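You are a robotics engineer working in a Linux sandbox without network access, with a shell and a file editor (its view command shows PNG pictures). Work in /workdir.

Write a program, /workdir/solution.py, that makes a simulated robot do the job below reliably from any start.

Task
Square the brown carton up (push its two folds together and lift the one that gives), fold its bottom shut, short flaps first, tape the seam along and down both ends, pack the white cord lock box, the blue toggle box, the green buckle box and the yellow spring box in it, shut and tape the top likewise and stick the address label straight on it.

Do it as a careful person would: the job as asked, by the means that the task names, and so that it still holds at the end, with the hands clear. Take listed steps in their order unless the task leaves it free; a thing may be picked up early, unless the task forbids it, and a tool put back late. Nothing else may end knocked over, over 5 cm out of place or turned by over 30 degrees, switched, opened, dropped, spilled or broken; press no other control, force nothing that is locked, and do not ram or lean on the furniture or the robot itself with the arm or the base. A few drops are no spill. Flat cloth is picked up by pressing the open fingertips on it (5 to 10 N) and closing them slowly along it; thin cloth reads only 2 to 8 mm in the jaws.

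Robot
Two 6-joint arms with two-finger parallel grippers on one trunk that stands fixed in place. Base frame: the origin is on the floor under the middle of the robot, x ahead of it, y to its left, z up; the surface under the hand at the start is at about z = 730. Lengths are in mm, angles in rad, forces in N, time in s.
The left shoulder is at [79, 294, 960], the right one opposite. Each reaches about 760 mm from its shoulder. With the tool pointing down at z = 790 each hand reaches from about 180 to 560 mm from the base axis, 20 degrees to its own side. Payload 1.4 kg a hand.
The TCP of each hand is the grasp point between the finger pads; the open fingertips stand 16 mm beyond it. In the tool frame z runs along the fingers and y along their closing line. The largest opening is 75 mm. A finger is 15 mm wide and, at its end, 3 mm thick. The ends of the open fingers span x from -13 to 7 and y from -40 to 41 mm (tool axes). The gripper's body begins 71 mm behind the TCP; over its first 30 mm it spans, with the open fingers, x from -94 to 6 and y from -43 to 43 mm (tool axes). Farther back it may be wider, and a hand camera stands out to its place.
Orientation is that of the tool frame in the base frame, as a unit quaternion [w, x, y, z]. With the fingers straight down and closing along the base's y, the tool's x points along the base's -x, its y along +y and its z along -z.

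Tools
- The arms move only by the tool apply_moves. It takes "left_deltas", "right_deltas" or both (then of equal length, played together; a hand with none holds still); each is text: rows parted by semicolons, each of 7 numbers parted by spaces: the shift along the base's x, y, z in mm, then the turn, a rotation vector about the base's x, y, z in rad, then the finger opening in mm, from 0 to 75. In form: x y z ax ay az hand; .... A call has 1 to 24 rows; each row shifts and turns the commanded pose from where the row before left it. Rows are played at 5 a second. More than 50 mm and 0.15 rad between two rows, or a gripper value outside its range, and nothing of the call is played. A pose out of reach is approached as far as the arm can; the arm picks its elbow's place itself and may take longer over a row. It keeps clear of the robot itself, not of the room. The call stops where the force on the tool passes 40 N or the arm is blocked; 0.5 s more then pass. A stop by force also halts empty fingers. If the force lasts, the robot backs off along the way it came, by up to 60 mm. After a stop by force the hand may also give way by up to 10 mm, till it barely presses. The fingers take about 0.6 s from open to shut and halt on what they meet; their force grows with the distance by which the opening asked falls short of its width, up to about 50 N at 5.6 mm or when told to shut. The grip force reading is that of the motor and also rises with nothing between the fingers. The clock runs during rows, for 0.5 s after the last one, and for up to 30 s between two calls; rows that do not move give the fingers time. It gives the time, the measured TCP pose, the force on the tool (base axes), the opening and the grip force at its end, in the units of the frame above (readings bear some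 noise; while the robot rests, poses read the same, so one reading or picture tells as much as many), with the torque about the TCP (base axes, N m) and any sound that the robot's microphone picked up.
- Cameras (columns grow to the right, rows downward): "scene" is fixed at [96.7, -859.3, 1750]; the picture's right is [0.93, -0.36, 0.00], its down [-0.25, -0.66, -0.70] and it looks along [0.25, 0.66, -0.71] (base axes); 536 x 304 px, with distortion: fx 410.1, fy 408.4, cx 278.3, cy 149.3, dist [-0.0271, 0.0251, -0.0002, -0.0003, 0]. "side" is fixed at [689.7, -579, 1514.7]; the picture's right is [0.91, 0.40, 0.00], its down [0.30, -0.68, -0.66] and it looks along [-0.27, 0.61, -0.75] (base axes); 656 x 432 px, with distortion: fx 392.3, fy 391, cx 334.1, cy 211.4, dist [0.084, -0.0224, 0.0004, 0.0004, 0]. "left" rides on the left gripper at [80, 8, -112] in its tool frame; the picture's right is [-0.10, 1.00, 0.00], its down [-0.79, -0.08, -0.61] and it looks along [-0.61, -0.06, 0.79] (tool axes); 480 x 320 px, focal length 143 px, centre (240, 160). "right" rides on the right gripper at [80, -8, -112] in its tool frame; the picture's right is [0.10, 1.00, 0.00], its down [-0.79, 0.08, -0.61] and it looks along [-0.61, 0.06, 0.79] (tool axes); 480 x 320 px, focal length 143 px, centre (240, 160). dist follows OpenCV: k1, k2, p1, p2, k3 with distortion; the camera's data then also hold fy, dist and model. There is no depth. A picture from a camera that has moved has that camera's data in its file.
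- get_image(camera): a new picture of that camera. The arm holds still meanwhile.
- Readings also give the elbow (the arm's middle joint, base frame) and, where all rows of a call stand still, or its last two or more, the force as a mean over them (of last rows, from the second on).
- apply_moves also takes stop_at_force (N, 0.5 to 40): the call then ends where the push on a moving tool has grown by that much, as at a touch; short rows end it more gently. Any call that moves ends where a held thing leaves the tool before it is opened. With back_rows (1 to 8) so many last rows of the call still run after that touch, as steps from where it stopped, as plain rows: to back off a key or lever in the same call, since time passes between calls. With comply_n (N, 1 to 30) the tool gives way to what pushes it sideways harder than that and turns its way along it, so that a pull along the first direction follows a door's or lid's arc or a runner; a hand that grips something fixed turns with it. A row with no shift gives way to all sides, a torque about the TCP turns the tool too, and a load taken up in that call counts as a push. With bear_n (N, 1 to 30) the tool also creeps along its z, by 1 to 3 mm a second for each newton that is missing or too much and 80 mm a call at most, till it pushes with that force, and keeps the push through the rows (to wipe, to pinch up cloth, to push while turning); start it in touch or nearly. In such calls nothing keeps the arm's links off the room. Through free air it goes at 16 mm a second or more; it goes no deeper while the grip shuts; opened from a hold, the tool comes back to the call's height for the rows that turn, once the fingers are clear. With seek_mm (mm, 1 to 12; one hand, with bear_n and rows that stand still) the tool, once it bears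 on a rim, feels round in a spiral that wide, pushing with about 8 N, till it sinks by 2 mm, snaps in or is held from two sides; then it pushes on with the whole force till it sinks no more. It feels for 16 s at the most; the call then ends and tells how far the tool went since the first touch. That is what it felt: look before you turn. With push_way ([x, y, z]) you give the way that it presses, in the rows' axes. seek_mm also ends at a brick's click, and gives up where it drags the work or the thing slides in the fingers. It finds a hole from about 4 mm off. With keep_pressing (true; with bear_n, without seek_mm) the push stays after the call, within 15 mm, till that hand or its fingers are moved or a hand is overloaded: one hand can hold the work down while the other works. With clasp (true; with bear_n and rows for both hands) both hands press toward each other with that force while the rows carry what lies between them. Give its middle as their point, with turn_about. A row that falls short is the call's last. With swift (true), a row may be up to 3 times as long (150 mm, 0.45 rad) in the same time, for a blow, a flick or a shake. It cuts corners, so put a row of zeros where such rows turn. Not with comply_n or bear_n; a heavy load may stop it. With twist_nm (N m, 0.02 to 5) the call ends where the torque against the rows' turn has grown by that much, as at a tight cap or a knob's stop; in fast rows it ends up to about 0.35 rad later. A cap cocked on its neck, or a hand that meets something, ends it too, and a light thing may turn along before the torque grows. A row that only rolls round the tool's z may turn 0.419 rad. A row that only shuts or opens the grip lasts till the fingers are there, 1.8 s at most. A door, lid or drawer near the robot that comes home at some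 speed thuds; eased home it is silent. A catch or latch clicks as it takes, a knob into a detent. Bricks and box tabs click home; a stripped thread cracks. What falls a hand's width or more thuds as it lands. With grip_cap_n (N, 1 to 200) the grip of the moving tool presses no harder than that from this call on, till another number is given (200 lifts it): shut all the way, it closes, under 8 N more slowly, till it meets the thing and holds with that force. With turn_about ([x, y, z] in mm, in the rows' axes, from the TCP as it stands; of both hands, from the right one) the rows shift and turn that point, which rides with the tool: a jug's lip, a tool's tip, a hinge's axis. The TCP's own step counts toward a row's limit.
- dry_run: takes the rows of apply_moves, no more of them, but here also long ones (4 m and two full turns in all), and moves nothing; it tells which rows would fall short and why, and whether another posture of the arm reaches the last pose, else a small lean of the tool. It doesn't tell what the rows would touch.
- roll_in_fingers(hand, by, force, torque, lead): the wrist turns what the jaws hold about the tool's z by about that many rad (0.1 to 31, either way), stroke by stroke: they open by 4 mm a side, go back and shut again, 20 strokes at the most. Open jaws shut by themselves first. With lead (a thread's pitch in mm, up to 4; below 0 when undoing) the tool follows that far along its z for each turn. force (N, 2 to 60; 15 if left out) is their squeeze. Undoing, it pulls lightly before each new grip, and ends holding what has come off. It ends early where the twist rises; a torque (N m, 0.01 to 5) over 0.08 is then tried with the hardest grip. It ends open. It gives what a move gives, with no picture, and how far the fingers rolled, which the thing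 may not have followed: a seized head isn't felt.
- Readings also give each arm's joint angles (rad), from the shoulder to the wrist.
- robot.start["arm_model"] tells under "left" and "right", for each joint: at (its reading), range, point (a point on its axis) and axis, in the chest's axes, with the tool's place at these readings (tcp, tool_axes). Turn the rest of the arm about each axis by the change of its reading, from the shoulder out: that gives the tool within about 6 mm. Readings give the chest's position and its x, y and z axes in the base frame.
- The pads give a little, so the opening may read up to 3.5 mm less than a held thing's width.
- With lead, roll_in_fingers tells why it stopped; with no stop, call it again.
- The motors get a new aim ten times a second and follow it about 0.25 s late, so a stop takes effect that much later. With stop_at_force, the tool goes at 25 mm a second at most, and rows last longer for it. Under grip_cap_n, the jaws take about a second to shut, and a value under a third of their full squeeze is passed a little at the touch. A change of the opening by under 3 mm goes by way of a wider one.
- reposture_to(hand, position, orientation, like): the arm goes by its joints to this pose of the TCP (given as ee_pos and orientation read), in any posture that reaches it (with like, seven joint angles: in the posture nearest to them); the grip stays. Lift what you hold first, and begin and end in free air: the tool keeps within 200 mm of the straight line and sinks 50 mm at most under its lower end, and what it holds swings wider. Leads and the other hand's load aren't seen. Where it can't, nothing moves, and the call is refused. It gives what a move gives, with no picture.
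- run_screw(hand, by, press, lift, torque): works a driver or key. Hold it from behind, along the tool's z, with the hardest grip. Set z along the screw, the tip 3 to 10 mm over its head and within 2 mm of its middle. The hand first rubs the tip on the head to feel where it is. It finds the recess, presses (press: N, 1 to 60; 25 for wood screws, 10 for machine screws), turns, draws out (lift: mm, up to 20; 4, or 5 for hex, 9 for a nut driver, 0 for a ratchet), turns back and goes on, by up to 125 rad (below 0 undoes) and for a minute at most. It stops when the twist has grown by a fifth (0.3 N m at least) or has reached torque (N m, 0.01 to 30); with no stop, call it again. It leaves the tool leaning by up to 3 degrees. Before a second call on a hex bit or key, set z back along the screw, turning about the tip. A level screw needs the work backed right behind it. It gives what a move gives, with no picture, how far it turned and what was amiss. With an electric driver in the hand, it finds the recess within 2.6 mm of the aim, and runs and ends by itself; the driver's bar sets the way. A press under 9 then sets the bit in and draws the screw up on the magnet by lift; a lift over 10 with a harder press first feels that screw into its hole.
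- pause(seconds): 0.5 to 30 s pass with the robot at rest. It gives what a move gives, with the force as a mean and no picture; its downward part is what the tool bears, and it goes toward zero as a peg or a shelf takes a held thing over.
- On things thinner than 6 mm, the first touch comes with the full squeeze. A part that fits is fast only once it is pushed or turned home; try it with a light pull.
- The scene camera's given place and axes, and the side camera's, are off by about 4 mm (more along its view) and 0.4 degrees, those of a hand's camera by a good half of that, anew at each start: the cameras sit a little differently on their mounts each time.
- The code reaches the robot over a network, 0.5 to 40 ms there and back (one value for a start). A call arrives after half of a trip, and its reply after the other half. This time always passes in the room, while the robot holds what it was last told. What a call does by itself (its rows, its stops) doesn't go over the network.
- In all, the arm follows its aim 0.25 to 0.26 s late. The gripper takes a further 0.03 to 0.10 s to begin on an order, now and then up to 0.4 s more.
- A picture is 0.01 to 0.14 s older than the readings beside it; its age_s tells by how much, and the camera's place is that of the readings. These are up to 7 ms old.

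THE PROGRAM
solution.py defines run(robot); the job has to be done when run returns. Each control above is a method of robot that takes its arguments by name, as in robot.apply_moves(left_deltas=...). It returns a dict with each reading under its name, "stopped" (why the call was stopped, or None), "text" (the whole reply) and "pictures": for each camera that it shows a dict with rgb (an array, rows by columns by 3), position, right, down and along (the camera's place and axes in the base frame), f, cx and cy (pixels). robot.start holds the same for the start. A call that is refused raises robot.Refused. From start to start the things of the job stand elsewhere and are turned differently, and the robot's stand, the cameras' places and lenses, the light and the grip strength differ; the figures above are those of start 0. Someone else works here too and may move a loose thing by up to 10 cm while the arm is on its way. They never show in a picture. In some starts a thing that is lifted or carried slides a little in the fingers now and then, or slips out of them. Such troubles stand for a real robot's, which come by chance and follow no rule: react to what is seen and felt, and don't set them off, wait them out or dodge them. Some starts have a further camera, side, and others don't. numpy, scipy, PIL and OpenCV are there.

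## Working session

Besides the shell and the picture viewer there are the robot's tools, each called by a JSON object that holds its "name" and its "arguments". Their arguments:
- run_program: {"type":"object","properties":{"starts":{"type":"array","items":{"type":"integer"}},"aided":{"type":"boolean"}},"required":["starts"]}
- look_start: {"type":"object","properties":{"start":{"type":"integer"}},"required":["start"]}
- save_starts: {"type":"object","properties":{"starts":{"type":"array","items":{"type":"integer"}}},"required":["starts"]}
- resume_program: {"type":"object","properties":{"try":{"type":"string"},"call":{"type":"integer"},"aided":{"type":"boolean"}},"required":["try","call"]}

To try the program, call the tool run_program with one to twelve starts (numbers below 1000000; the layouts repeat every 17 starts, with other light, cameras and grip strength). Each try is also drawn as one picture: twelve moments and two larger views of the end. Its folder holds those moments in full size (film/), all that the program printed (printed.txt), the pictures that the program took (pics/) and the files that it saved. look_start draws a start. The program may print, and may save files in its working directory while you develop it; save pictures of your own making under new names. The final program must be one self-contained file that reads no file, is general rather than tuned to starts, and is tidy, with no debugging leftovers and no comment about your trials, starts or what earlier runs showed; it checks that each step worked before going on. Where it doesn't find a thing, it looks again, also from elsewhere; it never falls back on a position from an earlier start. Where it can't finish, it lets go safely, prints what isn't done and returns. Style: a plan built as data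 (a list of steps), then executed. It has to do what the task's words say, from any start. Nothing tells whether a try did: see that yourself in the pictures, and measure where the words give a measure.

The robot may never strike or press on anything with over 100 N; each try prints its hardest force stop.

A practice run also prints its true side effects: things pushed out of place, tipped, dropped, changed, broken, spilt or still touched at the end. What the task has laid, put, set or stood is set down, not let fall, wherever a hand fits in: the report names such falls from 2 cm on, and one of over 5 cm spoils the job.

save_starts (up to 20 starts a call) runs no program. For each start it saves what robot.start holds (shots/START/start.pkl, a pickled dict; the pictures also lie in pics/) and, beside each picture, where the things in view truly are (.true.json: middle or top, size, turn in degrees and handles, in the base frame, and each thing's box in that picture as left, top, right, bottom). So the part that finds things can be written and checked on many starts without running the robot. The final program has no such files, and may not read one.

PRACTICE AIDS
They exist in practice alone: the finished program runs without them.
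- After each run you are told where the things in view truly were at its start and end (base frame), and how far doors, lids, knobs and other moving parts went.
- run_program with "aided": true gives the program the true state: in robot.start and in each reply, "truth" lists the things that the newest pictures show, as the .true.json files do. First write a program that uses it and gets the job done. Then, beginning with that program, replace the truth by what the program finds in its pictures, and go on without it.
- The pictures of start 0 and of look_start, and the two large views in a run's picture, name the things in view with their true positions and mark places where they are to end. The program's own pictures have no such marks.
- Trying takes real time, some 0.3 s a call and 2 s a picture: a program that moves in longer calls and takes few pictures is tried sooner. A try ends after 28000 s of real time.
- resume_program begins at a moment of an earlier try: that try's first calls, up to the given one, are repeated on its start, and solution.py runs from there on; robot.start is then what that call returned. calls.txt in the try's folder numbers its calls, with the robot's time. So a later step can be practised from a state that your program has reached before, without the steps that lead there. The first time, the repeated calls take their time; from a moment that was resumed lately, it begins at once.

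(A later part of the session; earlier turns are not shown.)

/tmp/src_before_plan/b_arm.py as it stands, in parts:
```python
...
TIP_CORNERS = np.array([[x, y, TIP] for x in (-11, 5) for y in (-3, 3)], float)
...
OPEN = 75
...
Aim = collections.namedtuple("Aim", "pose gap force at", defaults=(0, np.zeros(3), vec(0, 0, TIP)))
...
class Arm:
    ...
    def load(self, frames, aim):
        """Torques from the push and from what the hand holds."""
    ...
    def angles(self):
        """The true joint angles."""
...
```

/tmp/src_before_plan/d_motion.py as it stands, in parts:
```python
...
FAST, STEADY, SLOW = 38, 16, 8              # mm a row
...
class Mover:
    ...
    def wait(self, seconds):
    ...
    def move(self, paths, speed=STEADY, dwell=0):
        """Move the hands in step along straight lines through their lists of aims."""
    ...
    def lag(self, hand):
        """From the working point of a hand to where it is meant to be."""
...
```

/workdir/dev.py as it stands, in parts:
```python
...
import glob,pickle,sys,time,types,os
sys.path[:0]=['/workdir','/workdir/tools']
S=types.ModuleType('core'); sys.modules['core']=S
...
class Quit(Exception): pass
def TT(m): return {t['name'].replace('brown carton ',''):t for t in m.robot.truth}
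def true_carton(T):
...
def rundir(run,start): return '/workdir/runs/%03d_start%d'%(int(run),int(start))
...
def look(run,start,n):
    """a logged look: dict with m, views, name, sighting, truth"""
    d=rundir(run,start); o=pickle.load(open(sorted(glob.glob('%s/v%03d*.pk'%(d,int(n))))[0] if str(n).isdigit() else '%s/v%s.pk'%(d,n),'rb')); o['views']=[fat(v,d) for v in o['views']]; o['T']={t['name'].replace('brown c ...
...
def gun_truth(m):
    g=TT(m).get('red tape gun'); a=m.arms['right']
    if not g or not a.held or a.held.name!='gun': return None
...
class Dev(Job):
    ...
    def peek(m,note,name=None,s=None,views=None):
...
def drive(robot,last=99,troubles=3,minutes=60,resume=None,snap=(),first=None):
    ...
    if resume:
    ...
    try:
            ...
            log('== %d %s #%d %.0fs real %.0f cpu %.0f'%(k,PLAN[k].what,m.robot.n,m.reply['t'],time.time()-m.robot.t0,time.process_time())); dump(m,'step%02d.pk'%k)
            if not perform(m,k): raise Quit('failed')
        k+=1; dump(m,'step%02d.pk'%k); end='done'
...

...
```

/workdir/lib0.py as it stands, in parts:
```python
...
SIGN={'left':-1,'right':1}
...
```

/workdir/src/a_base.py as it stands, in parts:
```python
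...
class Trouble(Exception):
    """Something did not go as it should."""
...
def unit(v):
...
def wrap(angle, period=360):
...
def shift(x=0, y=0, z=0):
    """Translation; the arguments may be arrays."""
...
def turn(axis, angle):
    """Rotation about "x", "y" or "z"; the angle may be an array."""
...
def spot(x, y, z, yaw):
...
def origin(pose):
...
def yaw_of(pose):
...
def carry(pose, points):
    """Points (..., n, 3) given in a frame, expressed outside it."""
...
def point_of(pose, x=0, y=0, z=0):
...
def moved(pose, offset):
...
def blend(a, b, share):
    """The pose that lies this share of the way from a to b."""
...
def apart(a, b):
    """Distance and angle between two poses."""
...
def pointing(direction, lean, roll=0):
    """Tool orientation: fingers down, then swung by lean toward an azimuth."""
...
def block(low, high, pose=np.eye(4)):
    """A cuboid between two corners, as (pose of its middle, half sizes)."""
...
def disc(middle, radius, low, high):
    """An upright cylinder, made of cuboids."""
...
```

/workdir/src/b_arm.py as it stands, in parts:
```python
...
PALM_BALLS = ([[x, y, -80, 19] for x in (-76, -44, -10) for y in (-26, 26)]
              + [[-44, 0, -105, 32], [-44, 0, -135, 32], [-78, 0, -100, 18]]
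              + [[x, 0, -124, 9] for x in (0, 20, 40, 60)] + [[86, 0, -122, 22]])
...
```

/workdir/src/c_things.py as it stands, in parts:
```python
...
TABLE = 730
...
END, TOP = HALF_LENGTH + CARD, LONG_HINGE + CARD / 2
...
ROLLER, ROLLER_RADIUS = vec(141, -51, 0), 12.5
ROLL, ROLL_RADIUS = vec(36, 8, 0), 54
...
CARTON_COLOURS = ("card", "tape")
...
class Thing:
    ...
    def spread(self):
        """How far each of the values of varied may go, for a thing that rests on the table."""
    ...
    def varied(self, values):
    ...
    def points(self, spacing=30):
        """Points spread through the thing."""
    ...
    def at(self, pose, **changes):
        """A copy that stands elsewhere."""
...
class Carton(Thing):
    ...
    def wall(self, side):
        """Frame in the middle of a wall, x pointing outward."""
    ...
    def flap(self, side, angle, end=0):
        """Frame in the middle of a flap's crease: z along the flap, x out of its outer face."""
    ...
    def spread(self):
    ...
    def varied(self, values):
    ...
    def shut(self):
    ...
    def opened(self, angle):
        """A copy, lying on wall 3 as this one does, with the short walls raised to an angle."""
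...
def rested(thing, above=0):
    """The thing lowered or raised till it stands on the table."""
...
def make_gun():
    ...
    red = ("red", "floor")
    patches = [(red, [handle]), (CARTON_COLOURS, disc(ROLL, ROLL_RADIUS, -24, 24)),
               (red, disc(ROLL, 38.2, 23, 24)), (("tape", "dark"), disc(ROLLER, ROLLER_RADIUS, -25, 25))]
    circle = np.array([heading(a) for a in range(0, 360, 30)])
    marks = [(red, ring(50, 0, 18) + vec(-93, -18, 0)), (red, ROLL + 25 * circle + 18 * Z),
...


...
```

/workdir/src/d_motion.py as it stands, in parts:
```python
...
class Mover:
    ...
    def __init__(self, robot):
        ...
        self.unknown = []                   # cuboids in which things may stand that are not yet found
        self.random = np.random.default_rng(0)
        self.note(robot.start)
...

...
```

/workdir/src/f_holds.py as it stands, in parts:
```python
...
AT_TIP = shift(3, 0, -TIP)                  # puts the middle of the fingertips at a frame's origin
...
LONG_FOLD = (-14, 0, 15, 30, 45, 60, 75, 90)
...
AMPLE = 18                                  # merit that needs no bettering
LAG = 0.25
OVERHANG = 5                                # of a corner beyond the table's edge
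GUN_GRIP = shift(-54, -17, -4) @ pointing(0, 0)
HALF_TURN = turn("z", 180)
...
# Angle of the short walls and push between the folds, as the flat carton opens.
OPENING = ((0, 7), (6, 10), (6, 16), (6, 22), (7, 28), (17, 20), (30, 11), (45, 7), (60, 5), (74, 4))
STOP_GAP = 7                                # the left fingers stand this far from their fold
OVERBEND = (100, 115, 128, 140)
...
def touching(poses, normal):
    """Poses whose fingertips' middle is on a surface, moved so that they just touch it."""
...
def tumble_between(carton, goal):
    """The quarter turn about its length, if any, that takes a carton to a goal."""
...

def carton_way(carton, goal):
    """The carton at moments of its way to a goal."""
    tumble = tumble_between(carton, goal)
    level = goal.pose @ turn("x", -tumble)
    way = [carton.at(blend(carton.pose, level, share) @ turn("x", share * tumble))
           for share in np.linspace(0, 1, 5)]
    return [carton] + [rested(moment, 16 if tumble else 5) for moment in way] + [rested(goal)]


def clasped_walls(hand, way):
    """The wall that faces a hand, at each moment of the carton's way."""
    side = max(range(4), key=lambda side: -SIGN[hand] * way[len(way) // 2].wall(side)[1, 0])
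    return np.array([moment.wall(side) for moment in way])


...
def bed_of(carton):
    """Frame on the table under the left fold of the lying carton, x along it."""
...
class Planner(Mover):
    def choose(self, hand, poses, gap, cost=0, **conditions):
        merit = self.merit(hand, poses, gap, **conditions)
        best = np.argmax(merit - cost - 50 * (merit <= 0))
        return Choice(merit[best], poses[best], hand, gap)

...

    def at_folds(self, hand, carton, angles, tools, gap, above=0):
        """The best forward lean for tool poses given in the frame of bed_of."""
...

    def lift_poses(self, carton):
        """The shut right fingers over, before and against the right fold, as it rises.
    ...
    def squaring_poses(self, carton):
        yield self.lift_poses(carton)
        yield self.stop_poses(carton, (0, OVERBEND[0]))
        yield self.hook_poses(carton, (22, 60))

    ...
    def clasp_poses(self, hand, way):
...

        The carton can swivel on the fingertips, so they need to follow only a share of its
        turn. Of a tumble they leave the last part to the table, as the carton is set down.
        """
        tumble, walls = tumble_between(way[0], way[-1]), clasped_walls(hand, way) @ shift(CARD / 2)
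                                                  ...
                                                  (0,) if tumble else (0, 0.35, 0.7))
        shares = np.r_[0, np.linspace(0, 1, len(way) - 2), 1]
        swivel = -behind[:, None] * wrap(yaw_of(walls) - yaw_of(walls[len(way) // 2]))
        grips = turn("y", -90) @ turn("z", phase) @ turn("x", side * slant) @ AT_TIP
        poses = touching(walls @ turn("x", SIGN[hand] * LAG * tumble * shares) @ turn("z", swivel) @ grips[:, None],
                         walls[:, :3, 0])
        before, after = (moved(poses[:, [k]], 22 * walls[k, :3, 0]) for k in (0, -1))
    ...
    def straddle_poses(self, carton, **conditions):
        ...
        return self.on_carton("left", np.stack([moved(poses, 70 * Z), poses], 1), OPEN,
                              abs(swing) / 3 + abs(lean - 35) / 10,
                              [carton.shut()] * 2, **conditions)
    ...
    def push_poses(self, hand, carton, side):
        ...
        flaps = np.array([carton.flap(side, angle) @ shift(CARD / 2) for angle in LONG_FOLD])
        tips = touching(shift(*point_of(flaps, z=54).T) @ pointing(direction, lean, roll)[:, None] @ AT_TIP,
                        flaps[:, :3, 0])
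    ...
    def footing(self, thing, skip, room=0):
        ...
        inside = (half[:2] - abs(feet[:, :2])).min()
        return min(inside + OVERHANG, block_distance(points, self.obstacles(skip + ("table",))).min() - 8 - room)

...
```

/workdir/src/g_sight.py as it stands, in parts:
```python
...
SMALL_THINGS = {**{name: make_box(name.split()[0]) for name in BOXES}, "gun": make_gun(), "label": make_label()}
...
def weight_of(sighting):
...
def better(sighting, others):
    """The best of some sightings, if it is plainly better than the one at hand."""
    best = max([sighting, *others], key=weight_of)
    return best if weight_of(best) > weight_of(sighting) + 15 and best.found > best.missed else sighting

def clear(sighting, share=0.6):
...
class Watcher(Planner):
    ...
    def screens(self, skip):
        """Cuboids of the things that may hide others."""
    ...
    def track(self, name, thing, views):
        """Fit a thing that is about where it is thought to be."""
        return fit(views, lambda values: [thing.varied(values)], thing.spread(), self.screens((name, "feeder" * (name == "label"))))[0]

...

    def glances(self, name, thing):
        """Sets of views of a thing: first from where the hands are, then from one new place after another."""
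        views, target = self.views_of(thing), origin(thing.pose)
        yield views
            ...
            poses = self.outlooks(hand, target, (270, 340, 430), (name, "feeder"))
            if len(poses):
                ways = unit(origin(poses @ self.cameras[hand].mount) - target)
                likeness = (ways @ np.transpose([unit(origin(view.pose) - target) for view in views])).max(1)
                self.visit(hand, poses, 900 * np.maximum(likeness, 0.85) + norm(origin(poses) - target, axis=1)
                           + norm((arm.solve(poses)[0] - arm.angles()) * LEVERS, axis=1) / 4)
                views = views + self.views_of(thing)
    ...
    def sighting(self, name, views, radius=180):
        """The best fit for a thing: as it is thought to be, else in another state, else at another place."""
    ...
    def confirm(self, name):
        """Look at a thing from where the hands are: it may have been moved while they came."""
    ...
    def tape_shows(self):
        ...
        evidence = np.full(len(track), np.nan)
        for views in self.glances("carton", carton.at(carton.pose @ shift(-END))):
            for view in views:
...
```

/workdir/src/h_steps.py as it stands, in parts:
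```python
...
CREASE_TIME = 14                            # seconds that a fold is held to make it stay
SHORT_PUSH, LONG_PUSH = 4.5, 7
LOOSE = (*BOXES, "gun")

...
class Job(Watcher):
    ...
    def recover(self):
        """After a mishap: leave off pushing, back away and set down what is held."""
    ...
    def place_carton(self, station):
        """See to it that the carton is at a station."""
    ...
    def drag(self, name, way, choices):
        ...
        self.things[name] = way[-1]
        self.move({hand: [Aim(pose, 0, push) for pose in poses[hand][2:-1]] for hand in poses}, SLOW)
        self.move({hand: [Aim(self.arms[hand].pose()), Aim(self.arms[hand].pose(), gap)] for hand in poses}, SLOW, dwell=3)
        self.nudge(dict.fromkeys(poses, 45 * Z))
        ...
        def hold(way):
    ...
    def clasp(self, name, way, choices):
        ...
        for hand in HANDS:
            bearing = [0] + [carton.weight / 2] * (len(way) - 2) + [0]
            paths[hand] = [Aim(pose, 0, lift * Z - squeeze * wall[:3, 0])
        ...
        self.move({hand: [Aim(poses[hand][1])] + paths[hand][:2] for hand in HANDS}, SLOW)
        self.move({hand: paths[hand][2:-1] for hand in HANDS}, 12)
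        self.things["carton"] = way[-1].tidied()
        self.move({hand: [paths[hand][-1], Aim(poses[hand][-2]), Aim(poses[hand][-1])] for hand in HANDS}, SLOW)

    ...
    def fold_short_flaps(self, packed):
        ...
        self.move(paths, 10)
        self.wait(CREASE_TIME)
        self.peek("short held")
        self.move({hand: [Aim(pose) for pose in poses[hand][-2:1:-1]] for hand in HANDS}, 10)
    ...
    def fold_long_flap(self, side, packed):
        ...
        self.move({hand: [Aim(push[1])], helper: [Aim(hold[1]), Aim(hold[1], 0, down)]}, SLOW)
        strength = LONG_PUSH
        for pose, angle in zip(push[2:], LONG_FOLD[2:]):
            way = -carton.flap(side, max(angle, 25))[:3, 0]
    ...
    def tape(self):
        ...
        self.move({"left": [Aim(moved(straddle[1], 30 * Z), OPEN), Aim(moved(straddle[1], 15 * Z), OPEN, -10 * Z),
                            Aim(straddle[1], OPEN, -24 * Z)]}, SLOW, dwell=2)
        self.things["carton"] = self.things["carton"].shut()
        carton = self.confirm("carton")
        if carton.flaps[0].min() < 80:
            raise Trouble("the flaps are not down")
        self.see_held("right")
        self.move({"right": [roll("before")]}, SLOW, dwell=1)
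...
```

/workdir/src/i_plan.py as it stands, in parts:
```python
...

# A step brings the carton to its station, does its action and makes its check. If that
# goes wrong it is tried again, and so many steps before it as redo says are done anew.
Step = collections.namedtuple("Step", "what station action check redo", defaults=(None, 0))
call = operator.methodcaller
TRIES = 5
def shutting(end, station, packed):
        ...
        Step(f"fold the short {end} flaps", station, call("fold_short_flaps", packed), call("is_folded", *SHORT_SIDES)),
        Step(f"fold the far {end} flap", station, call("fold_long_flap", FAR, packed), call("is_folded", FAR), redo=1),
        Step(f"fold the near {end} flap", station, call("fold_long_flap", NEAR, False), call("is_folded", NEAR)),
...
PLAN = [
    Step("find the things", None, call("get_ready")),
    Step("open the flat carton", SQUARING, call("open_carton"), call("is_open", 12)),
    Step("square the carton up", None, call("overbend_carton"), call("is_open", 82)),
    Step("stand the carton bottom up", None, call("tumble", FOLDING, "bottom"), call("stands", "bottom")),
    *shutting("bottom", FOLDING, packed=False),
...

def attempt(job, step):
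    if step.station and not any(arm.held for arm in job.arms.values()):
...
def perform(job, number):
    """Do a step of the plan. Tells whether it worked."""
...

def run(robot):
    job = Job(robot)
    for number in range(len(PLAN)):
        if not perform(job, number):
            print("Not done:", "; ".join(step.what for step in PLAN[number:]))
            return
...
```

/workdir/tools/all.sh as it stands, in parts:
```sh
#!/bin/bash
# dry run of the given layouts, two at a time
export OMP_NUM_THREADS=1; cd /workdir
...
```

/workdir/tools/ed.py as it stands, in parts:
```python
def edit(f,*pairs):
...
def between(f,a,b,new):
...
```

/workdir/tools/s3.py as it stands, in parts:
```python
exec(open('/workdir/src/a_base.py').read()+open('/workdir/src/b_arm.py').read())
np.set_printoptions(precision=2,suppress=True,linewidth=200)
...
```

View /workdir/v/m.png

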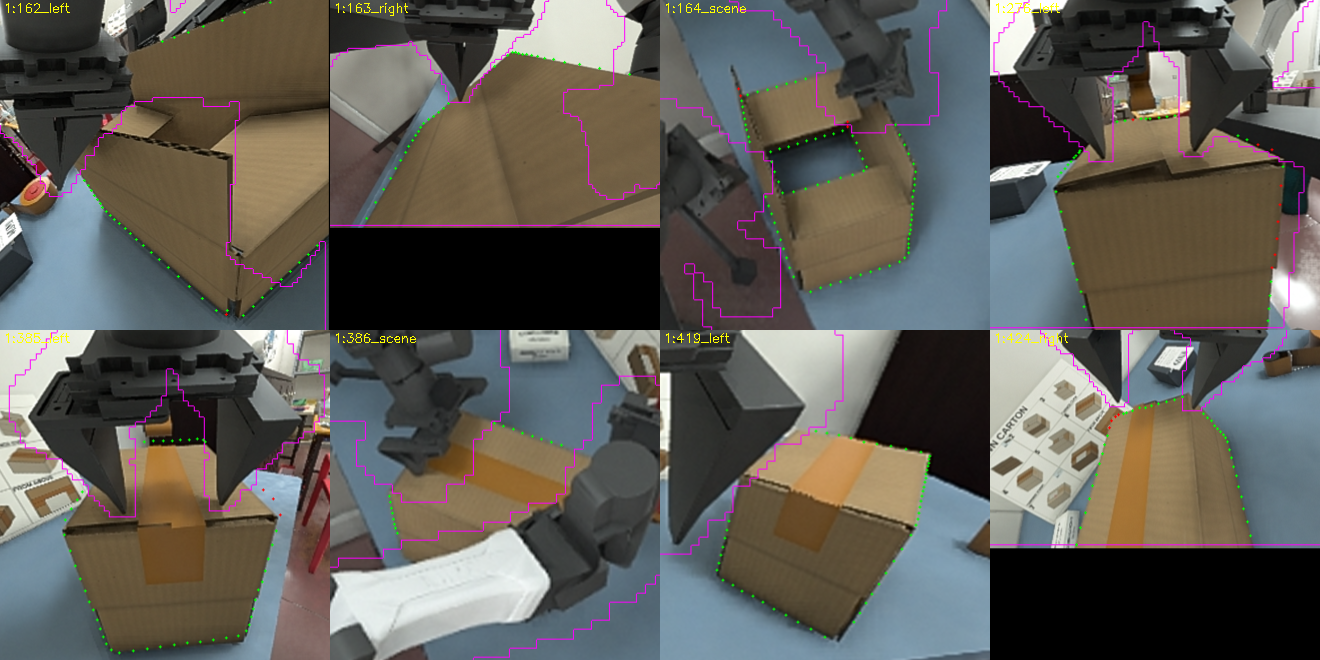

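```bash
cd /workdir; cat > /tmp/e.py <<'EOF'
import sys; sys.path[:0]=['/workdir/tools']
from ed import *
edit('b_arm.py',('[-78, 0, -100, 18]]','[-78, 0, -100, 18], [-8, 0, -72, 18]]'))
edit('c_things.py',('''    patches = [(red, [handle]), (CARTON_COLOURS, disc(ROLL, ROLL_RADIUS, -24, 24)),
               (red, disc(ROLL, 38.2, 23, 24)), (("tape", "dark"), disc(ROLLER, ROLLER_RADIUS, -25, 25))]
''','''    tape = (disc(ROLL, ROLL_RADIUS, -24, 24) + disc(ROLLER, ROLLER_RADIUS, -24, 24)[::2]
            + [block((0, -0.5, -24), (100, 0.5, 24), spot(84, 32.7, 0, -62.8))])
    patches = [(red, [handle]), (CARTON_COLOURS, tape), (red, disc(ROLL, 38.2, 23, 24))]
'''))
edit('f_holds.py',('(6, 22), (7, 28), (17, 20),','(7, 22), (9, 26), (13, 26), (19, 20),'),
('LAG = 0.25\nOVERHANG = 5                                # of a corner beyond the table\'s edge\n',
 'ROLL_DOWN = 0.25                            # the share of a tumble that is made on the table\nBRINK = 12                                  # things are kept this far from the table\'s edge\n'),
('min(inside + OVERHANG,','min(inside - BRINK,'),
('''        best = np.argmax(merit - cost - 50 * (merit <= 0))
''','''        best = np.argmax(merit - cost - 50 * (merit <= 0) + self.whim * self.random.random(len(merit)))
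'''),
('point_of(flaps, z=54)','point_of(flaps, z=60)'),
('''                              abs(swing) / 3 + abs(lean - 35) / 10,''','''                              abs(swing) / 3 + abs(lean - 35) / 10 + along / 8,'''))
edit('d_motion.py',('        self.random = np','        self.whim = 0                       # how far choices of poses may stray from the best\n        self.random = np'))
between('f_holds.py','def carton_way(','def clasped_walls(','''def carton_way(carton, goal):
    """The carton at moments of its way to a goal. From a tumble it lands on an edge and rolls down."""
    tumble, goal = tumble_between(carton, goal), rested(goal)
    landing = goal.at(goal.pose @ turn("x", -ROLL_DOWN * tumble))
    edge = landing.points()[:, 2].argmin()
    landing = rested(landing.at(moved(landing.pose, goal.points()[edge] - landing.points()[edge])))
    aloft = (1 - ROLL_DOWN) * tumble
    way = [carton.at(blend(carton.pose, landing.pose @ turn("x", -aloft), share) @ turn("x", share * aloft))
           for share in np.linspace(0, 1, 5)]
    return [carton] + [rested(moment, 16 if tumble else 5) for moment in way] + [landing, goal]


''')
edit('f_holds.py',('way[len(way) // 2].wall(side)','way[3].wall(side)'),('yaw_of(walls[len(way) // 2])','yaw_of(walls[3])'),
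('''        The carton can swivel on the fingertips, so they need to follow only a share of its
        turn. Of a tumble they leave the last part to the table, as the carton is set down.
''','''        The carton can swivel on the fingertips, so they need to follow only a share of its turn.
'''),
('        shares = np.r_[0, np.linspace(0, 1, len(way) - 2), 1]\n','        rolled = SIGN[hand] * ROLL_DOWN * tumble * np.eye(len(way))[-1]\n'),
('''        poses = touching(walls @ turn("x", SIGN[hand] * LAG * tumble * shares) @ turn("z", swivel) @ grips[:, None],
                         walls[:, :3, 0])''','''        poses = touching(walls @ turn("x", rolled) @ turn("z", swivel) @ grips[:, None], walls[:, :3, 0])'''))
between('f_holds.py','    def at_folds(','    def lift_poses(','''    def at_folds(self, hand, carton, angles, tools, gap, above=0, slants=turn("x", vec(0, -10, -20, -30))):
        """Tool poses given in the frame of bed_of, with the first of some slants that does well."""
        carton = carton.at(carton.pose @ shift(STOP_GAP))
        poses = np.stack([bed_of(carton) @ shift(*origin(place)) @ slants @ tool for place, tool in tools], 1)
        lowest = carry(poses, TIP_CORNERS)[..., 2].min(-1)
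        poses = moved(poses, np.maximum(TABLE + above - lowest, 0)[..., None] * Z)
        return self.choose(hand, poses, gap, 7 * np.arange(len(slants)), skip=("carton", "table"),
                           near=[[carton.opened(max(angle, 2)), self.things["table"]] for angle in angles])

    def stop_poses(self, carton, angles):
        """The left fingers over and on the table beside the left fold, as the walls rise.

        The flat carton gives most easily if just a corner of them meets it, level with the crease.
        """
        stations = [(45, angles[0])] + [(0, angle) for angle in angles]
        corner = {} if angles[0] else {"slants": turn("z", vec(22, 35, 48))}
        tools = [(shift(6 if corner else 2.5, 0, z), pointing(0, -max(32, angle - 52), 90) @ AT_TIP)
                 for z, angle in stations]
        return self.at_folds("left", carton, [angle for _, angle in stations], tools, 0, **corner)

''')
edit('f_holds.py',('        yield self.stop_poses(carton, (0, OVERBEND[0]))\n','        yield self.stop_poses(carton, (0, OPENING[-1][0]))\n        yield self.stop_poses(carton, (22, OVERBEND[0]))\n'))
edit('h_steps.py',('[carton.weight / 2] * (len(way) - 2) + [0]','[carton.weight / 2] * (len(way) - 3) + [0, 0]'),
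('paths[hand][2:-1] for hand in HANDS}, 12)','paths[hand][2:-2] for hand in HANDS}, 12)'),
('[paths[hand][-1], Aim(poses[hand][-2])','[*paths[hand][-2:], Aim(poses[hand][-2])'),
('''        self.move({hand: [Aim(pose, 0, push) for pose in poses[hand][2:-1]] for hand in poses}, SLOW)
''','''        self.move({hand: [Aim(pose, 0, push + SLIDING * unit(origin(pose - before)))
                          for before, pose in zip(poses[hand][1:], poses[hand][2:-1])] for hand in poses}, SLOW)
'''),
('SHORT_PUSH, LONG_PUSH = 4.5, 7\n','SHORT_PUSH, LONG_PUSH = 4.5, 8\nSLIDING = 3                                 # pull that a thing under a fingertip needs\n'),
('''                            Aim(straddle[1], OPEN, -24 * Z)]}, SLOW, dwell=2)
        self.things["carton"] = self.things["carton"].shut()
        carton = self.confirm("carton")
        if carton.flaps[0].min() < 80:
            raise Trouble("the flaps are not down")
''','''                            Aim(straddle[1], OPEN, -(17 if carton.taped[0].any() else 24) * Z)]}, SLOW, dwell=2)
        carton = self.things["carton"] = self.things["carton"].shut()
        if self.confirm("carton").flaps[0].min() < 80 or apart(carton.pose, self.things["carton"].pose)[0] > 10:
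            raise Trouble("the flaps are not held down")
'''))
between('h_steps.py','        strength = LONG_PUSH\n','        self.wait(CREASE_TIME)\n        self.peek("long held")','''
        def round_crease(pose):
            x, _, z = point_of(inv(carton.flap(side, 0)) @ pose @ inv(AT_TIP)).T
            return np.arctan2(-x, z)

        def bear(angle, slope):
            k, share = divmod(np.interp(angle, LONG_FOLD, np.linspace(0, len(push) - 1.001, len(push))), 1)
            force = -strength * carton.flap(side, np.clip(slope, 25, 90))[:3, 0]
            self.move({hand: [Aim(blend(*push[int(k):][:2], share), 0, force)],
                       helper: [Aim(hold[1], 0, down - force * vec(1, 1, 0))]}, SLOW, dwell=1)
            pose = moved(self.arms[hand].pose(), self.lag(helper) * vec(1, 1, 0))
            return np.interp(round_crease(pose), round_crease(push), LONG_FOLD)

        carton, strength, angle = self.things["carton"], LONG_PUSH, 0
        for _ in range(12):
            before, angle = angle, bear(angle + 18, angle + 12)
            strength = np.clip(strength + (before + 16 - angle) / 8, LONG_PUSH - 2, LONG_PUSH + 7)
            self.peek("fold %.0f %.1f" % (angle, strength))
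            if angle > 80:
                break
        strength += 1
        if bear(90, angle + 8) < 76:
            self.peek("failed")
            raise Trouble("the long flap does not fold")
''')
edit('g_sight.py',('''    def glances(self, name, thing):
        """Sets of views of a thing: first from where the hands are, then from one new place after another."""
''','''    def glances(self, name, thing, face=Z):
        """Sets of views of a thing: first from where the hands are, then from new places before a face."""
'''),('''            if len(poses):
                ways = unit(origin(poses @ self.cameras[hand].mount) - target)
''','''            ways = unit(origin(poses @ self.cameras[hand].mount) - target)
            poses, ways = poses[ways @ face > 0.35], ways[ways @ face > 0.35]
            if len(poses):
'''),('carton.at(carton.pose @ shift(-END))):','carton.at(carton.pose @ shift(-END, 0, TOP)), -carton.pose[:3, 0]):'),
('''    best = max([sighting, *others], key=weight_of)
    return best if weight_of(best) > weight_of(sighting) + 15 and best.found > best.missed else sighting''',
'''    return max([other for other in others if weight_of(other) > weight_of(sighting) + 18 and other.found > other.missed
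                and other.missed * sighting.found <= 0.7 * sighting.missed * other.found] + [sighting], key=weight_of)'''),
('''        return fit(views, lambda values: [thing.varied(values)], thing.spread(), self.screens((name, "feeder" * (name == "label"))))[0]''',
'''        screens = self.screens((name, "feeder") if name == "label" else (name,))
        return fit(views, lambda values: [thing.varied(values)], thing.spread(), screens)[0]'''))
between('i_plan.py','# A step brings','call = ','''# A step brings the carton to its station, does its action and makes its check.
# If that goes wrong, it is tried again with other poses.
Step = collections.namedtuple("Step", "what station action check", defaults=(None,))
''')
edit('i_plan.py',(', redo=1',''))
between('i_plan.py','def attempt(','def run(','''def perform(job, step):
    """Do a step of the plan. Tells whether it worked."""
    for tries in range(TRIES):
        try:
            if tries and step.check and step.check(job):
                return True
            job.whim = 4 * tries
            if step.station and not any(arm.held for arm in job.arms.values()):
                job.place_carton(step.station)
            step.action(job)
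            if not step.check or step.check(job):
                return True
            print(f"{step.what}: not yet as it should be")
        except (Trouble, job.robot.Refused) as trouble:
            print(f"{step.what}: {trouble}")
            with contextlib.suppress(Trouble, job.robot.Refused):
                job.recover()
    return False


''')
edit('i_plan.py',('for number in range(len(PLAN)):\n        if not perform(job, number):','for number, step in enumerate(PLAN):\n        if not perform(job, step):'),('"; ".join(step.what for step in','"; ".join(later.what for later in'))
EOF
python /tmp/e.py; sed -i 's/perform(m,k)/perform(m,PLAN[k])/' dev.py tools/fake.py
cat > tools/reg.py <<'EOF'
"""reg.py pattern run:start ... -> refit logged looks with the present code; list the bad ones"""
import sys; sys.path[:0]=['/workdir','/workdir/tools']
from dev import *
for a in sys.argv[2:]:
    r,s=a.split(':'); rows=[]; G=[]
    for f in sorted(glob.glob(rundir(r,s)+'/v*.pk')):
        n=os.path.basename(f)[1:-3]
        if n.endswith('cart'): continue
        if 'car' in n:
            o=pickle.load(open(f,'rb')); G.append(origin(o['sighting'].thing.pose)-origin(true_carton({t['name'].replace('brown carton ',''):t for t in o['truth']}).pose))
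        if not any(p in n for p in sys.argv[1].split(',')): continue
        o=look(r,s,n); m=o['m']; name=o['name']; m.robot=None
        if name in SMALL_THINGS: m.things[name]=SMALL_THINGS[name].at(m.things[name].pose)
        x=m.sighting(name,o['views']); t=o['T'].get({'gun':'red tape gun'}.get(name,name)); fl=0
        if name=='carton': c=true_carton(o['T']); P=c.pose; fl=np.nanmax(abs(np.minimum(c.flaps[0],90)-x.thing.flaps[0]))
        else: P=spot(*t['centre'],t['yaw']) if t else x.thing.pose*np.nan
        rows.append((n,x,o['sighting'],origin(x.thing.pose)-origin(P),wrap(yaw_of(x.thing.pose)-yaw_of(P),180),fl))
    g=np.median(G,0); print(a,'gauge',g.round(),len(rows),'looks, clear',sum(clear(x[1],.7) for x in rows),'was',sum(clear(x[2],.7) for x in rows))
    for n,x,old,e,y,fl in rows:
        if clear(x) and (norm(e-g)>4.5 or abs(y)>2.5 or fl>12) or (x.missed>.45*x.found and x.missed>10): print('  ',n,'%d/%d d%.1f (was %d/%d)'%(x.found,x.missed,x.doubt,old.found,old.missed),(e-g).round(),'%.1f fl %.0f'%(y,fl))
EOF
export OMP_NUM_THREADS=1; (python tools/reg.py gun,car 77:1 77:7 > /tmp/o1 2>&1 & python tools/reg.py gun,car 77:0 77:4 77:8 77:10 >/tmp/o2 2>&1; wait); cat /tmp/o1 /tmp/o2; tools/all.sh 4 10
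```

```text
77:1 gauge [6. 3. 0.] 51 looks, clear 40 was 46
   164carc 140/19 d0.9 (was 140/19) [-0. -1.  0.] -0.5 fl 72
   228gunc 56/8 d1.0 (was 59/18) [ 5. -1. -0.] 0.5 fl 0
   241gunc 48/8 d1.1 (was 54/15) [ 6. -2. -0.] 0.6 fl 0
   263gunc 39/17 d1.0 (was 81/23) [-19.   2.  -0.] -34.2 fl 0
   277carc 43/20 d2.2 (was 43/20) [-2. -0.  0.] 0.5 fl 6
   312gunc 52/29 d0.7 (was 78/15) [ 2. -5. -0.] 0.5 fl 0
   325gunc 12/17 d9.6 (was 42/3) [nan nan nan] nan fl 0
   340guns 0/17 d59.4 (was 20/0) [nan nan nan] nan fl 0
   346guns 53/45 d1.3 (was 72/41) [ 4. -7. -0.] 1.1 fl 0
   351guns 48/6 d1.4 (was 58/7) [ 3. -5. -0.] -0.5 fl 0
   356gunc 49/30 d0.7 (was 77/17) [ 2. -6. -0.] 0.3 fl 0
   364guns 99/45 d1.2 (was 134/46) [ 0. -3. -0.] -0.9 fl 0
   369gunc 65/45 d0.7 (was 89/37) [ 3. -6. -0.] 0.1 fl 0
   386carc 46/24 d1.7 (was 46/24) [-3.  4.  0.] 2.6 fl 0
77:7 gauge [-4.  2.  0.] 29 looks, clear 29 was 28
   267guns 85/30 d0.9 (was 121/17) [-4. -2. -0.] 0.3 fl 0
   273gunc 109/29 d0.6 (was 132/20) [-3. -3. -0.] -0.4 fl 0
   288carc 72/17 d1.6 (was 72/17) [-5.  3.  0.] -0.7 fl 0
77:0 gauge [ 4.  1. -0.] 15 looks, clear 15 was 15
77:4 gauge [ 8.  0. -0.] 23 looks, clear 23 was 22
77:8 gauge [ 8.  0. -0.] 27 looks, clear 27 was 26
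77:10 gauge [ 9. -2. -0.] 9 looks, clear 9 was 9
LAYOUT 4: [0] drag-car>420,-135/90 >410,-5/100 [5] gun>390,-435/75 >460,0/45 >449,0/-50 [10] >424,-20/89 >425,-20/90 >410,15/75 gre>410,330/0 [15] >440,0/105 [20] >460,0/44 >450,0/-49 >450,0/90 gun>484,-459/0 cpu 23 sim 981
LAYOUT 10: [0] whi>440,420/0 drag-car>509,-135/90 >515,-20/90stand the carton bottom up: not yet as it should be
 >500,40/85 {3: 33s} >500,-4/100 >499,-4/100 (merit 1) {4: 19s} [5] >499,-4/99 >499,-5/100 {5: 21s} gun>480,-389/75 >520,0/44 >540,0/-49 [10] >485,-20/79 >515,25/90 {10: 13s} >470,105/90 drag-gre>643,246/-97 gre>440,419/0 [15] yel>440,420/0 [20] >520,0/52 >540,0/-50 {20: 24s}tape the top from the other end: no place to work on the carton
tape the top from the other end: no place to work on the carton
FAILED 21
 cpu 269 sim 927
```

```bash
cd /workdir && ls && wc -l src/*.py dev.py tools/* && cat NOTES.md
```

```text
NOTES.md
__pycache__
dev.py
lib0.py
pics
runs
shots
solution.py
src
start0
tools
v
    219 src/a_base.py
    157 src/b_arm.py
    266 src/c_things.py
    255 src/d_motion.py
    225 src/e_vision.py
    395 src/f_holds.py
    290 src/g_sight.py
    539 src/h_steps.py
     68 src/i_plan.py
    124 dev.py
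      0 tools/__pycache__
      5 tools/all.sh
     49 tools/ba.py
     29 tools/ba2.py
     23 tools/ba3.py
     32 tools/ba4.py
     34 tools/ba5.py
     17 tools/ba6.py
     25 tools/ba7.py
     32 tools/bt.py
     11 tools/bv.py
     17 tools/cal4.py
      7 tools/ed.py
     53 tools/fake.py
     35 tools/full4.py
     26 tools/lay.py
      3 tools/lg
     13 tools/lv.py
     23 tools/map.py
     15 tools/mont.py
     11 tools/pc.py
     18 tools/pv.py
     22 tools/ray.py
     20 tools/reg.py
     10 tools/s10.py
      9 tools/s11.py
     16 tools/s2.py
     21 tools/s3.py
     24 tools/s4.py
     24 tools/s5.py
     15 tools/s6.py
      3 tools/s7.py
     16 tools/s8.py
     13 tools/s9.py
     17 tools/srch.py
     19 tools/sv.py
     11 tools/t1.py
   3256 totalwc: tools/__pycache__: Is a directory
```

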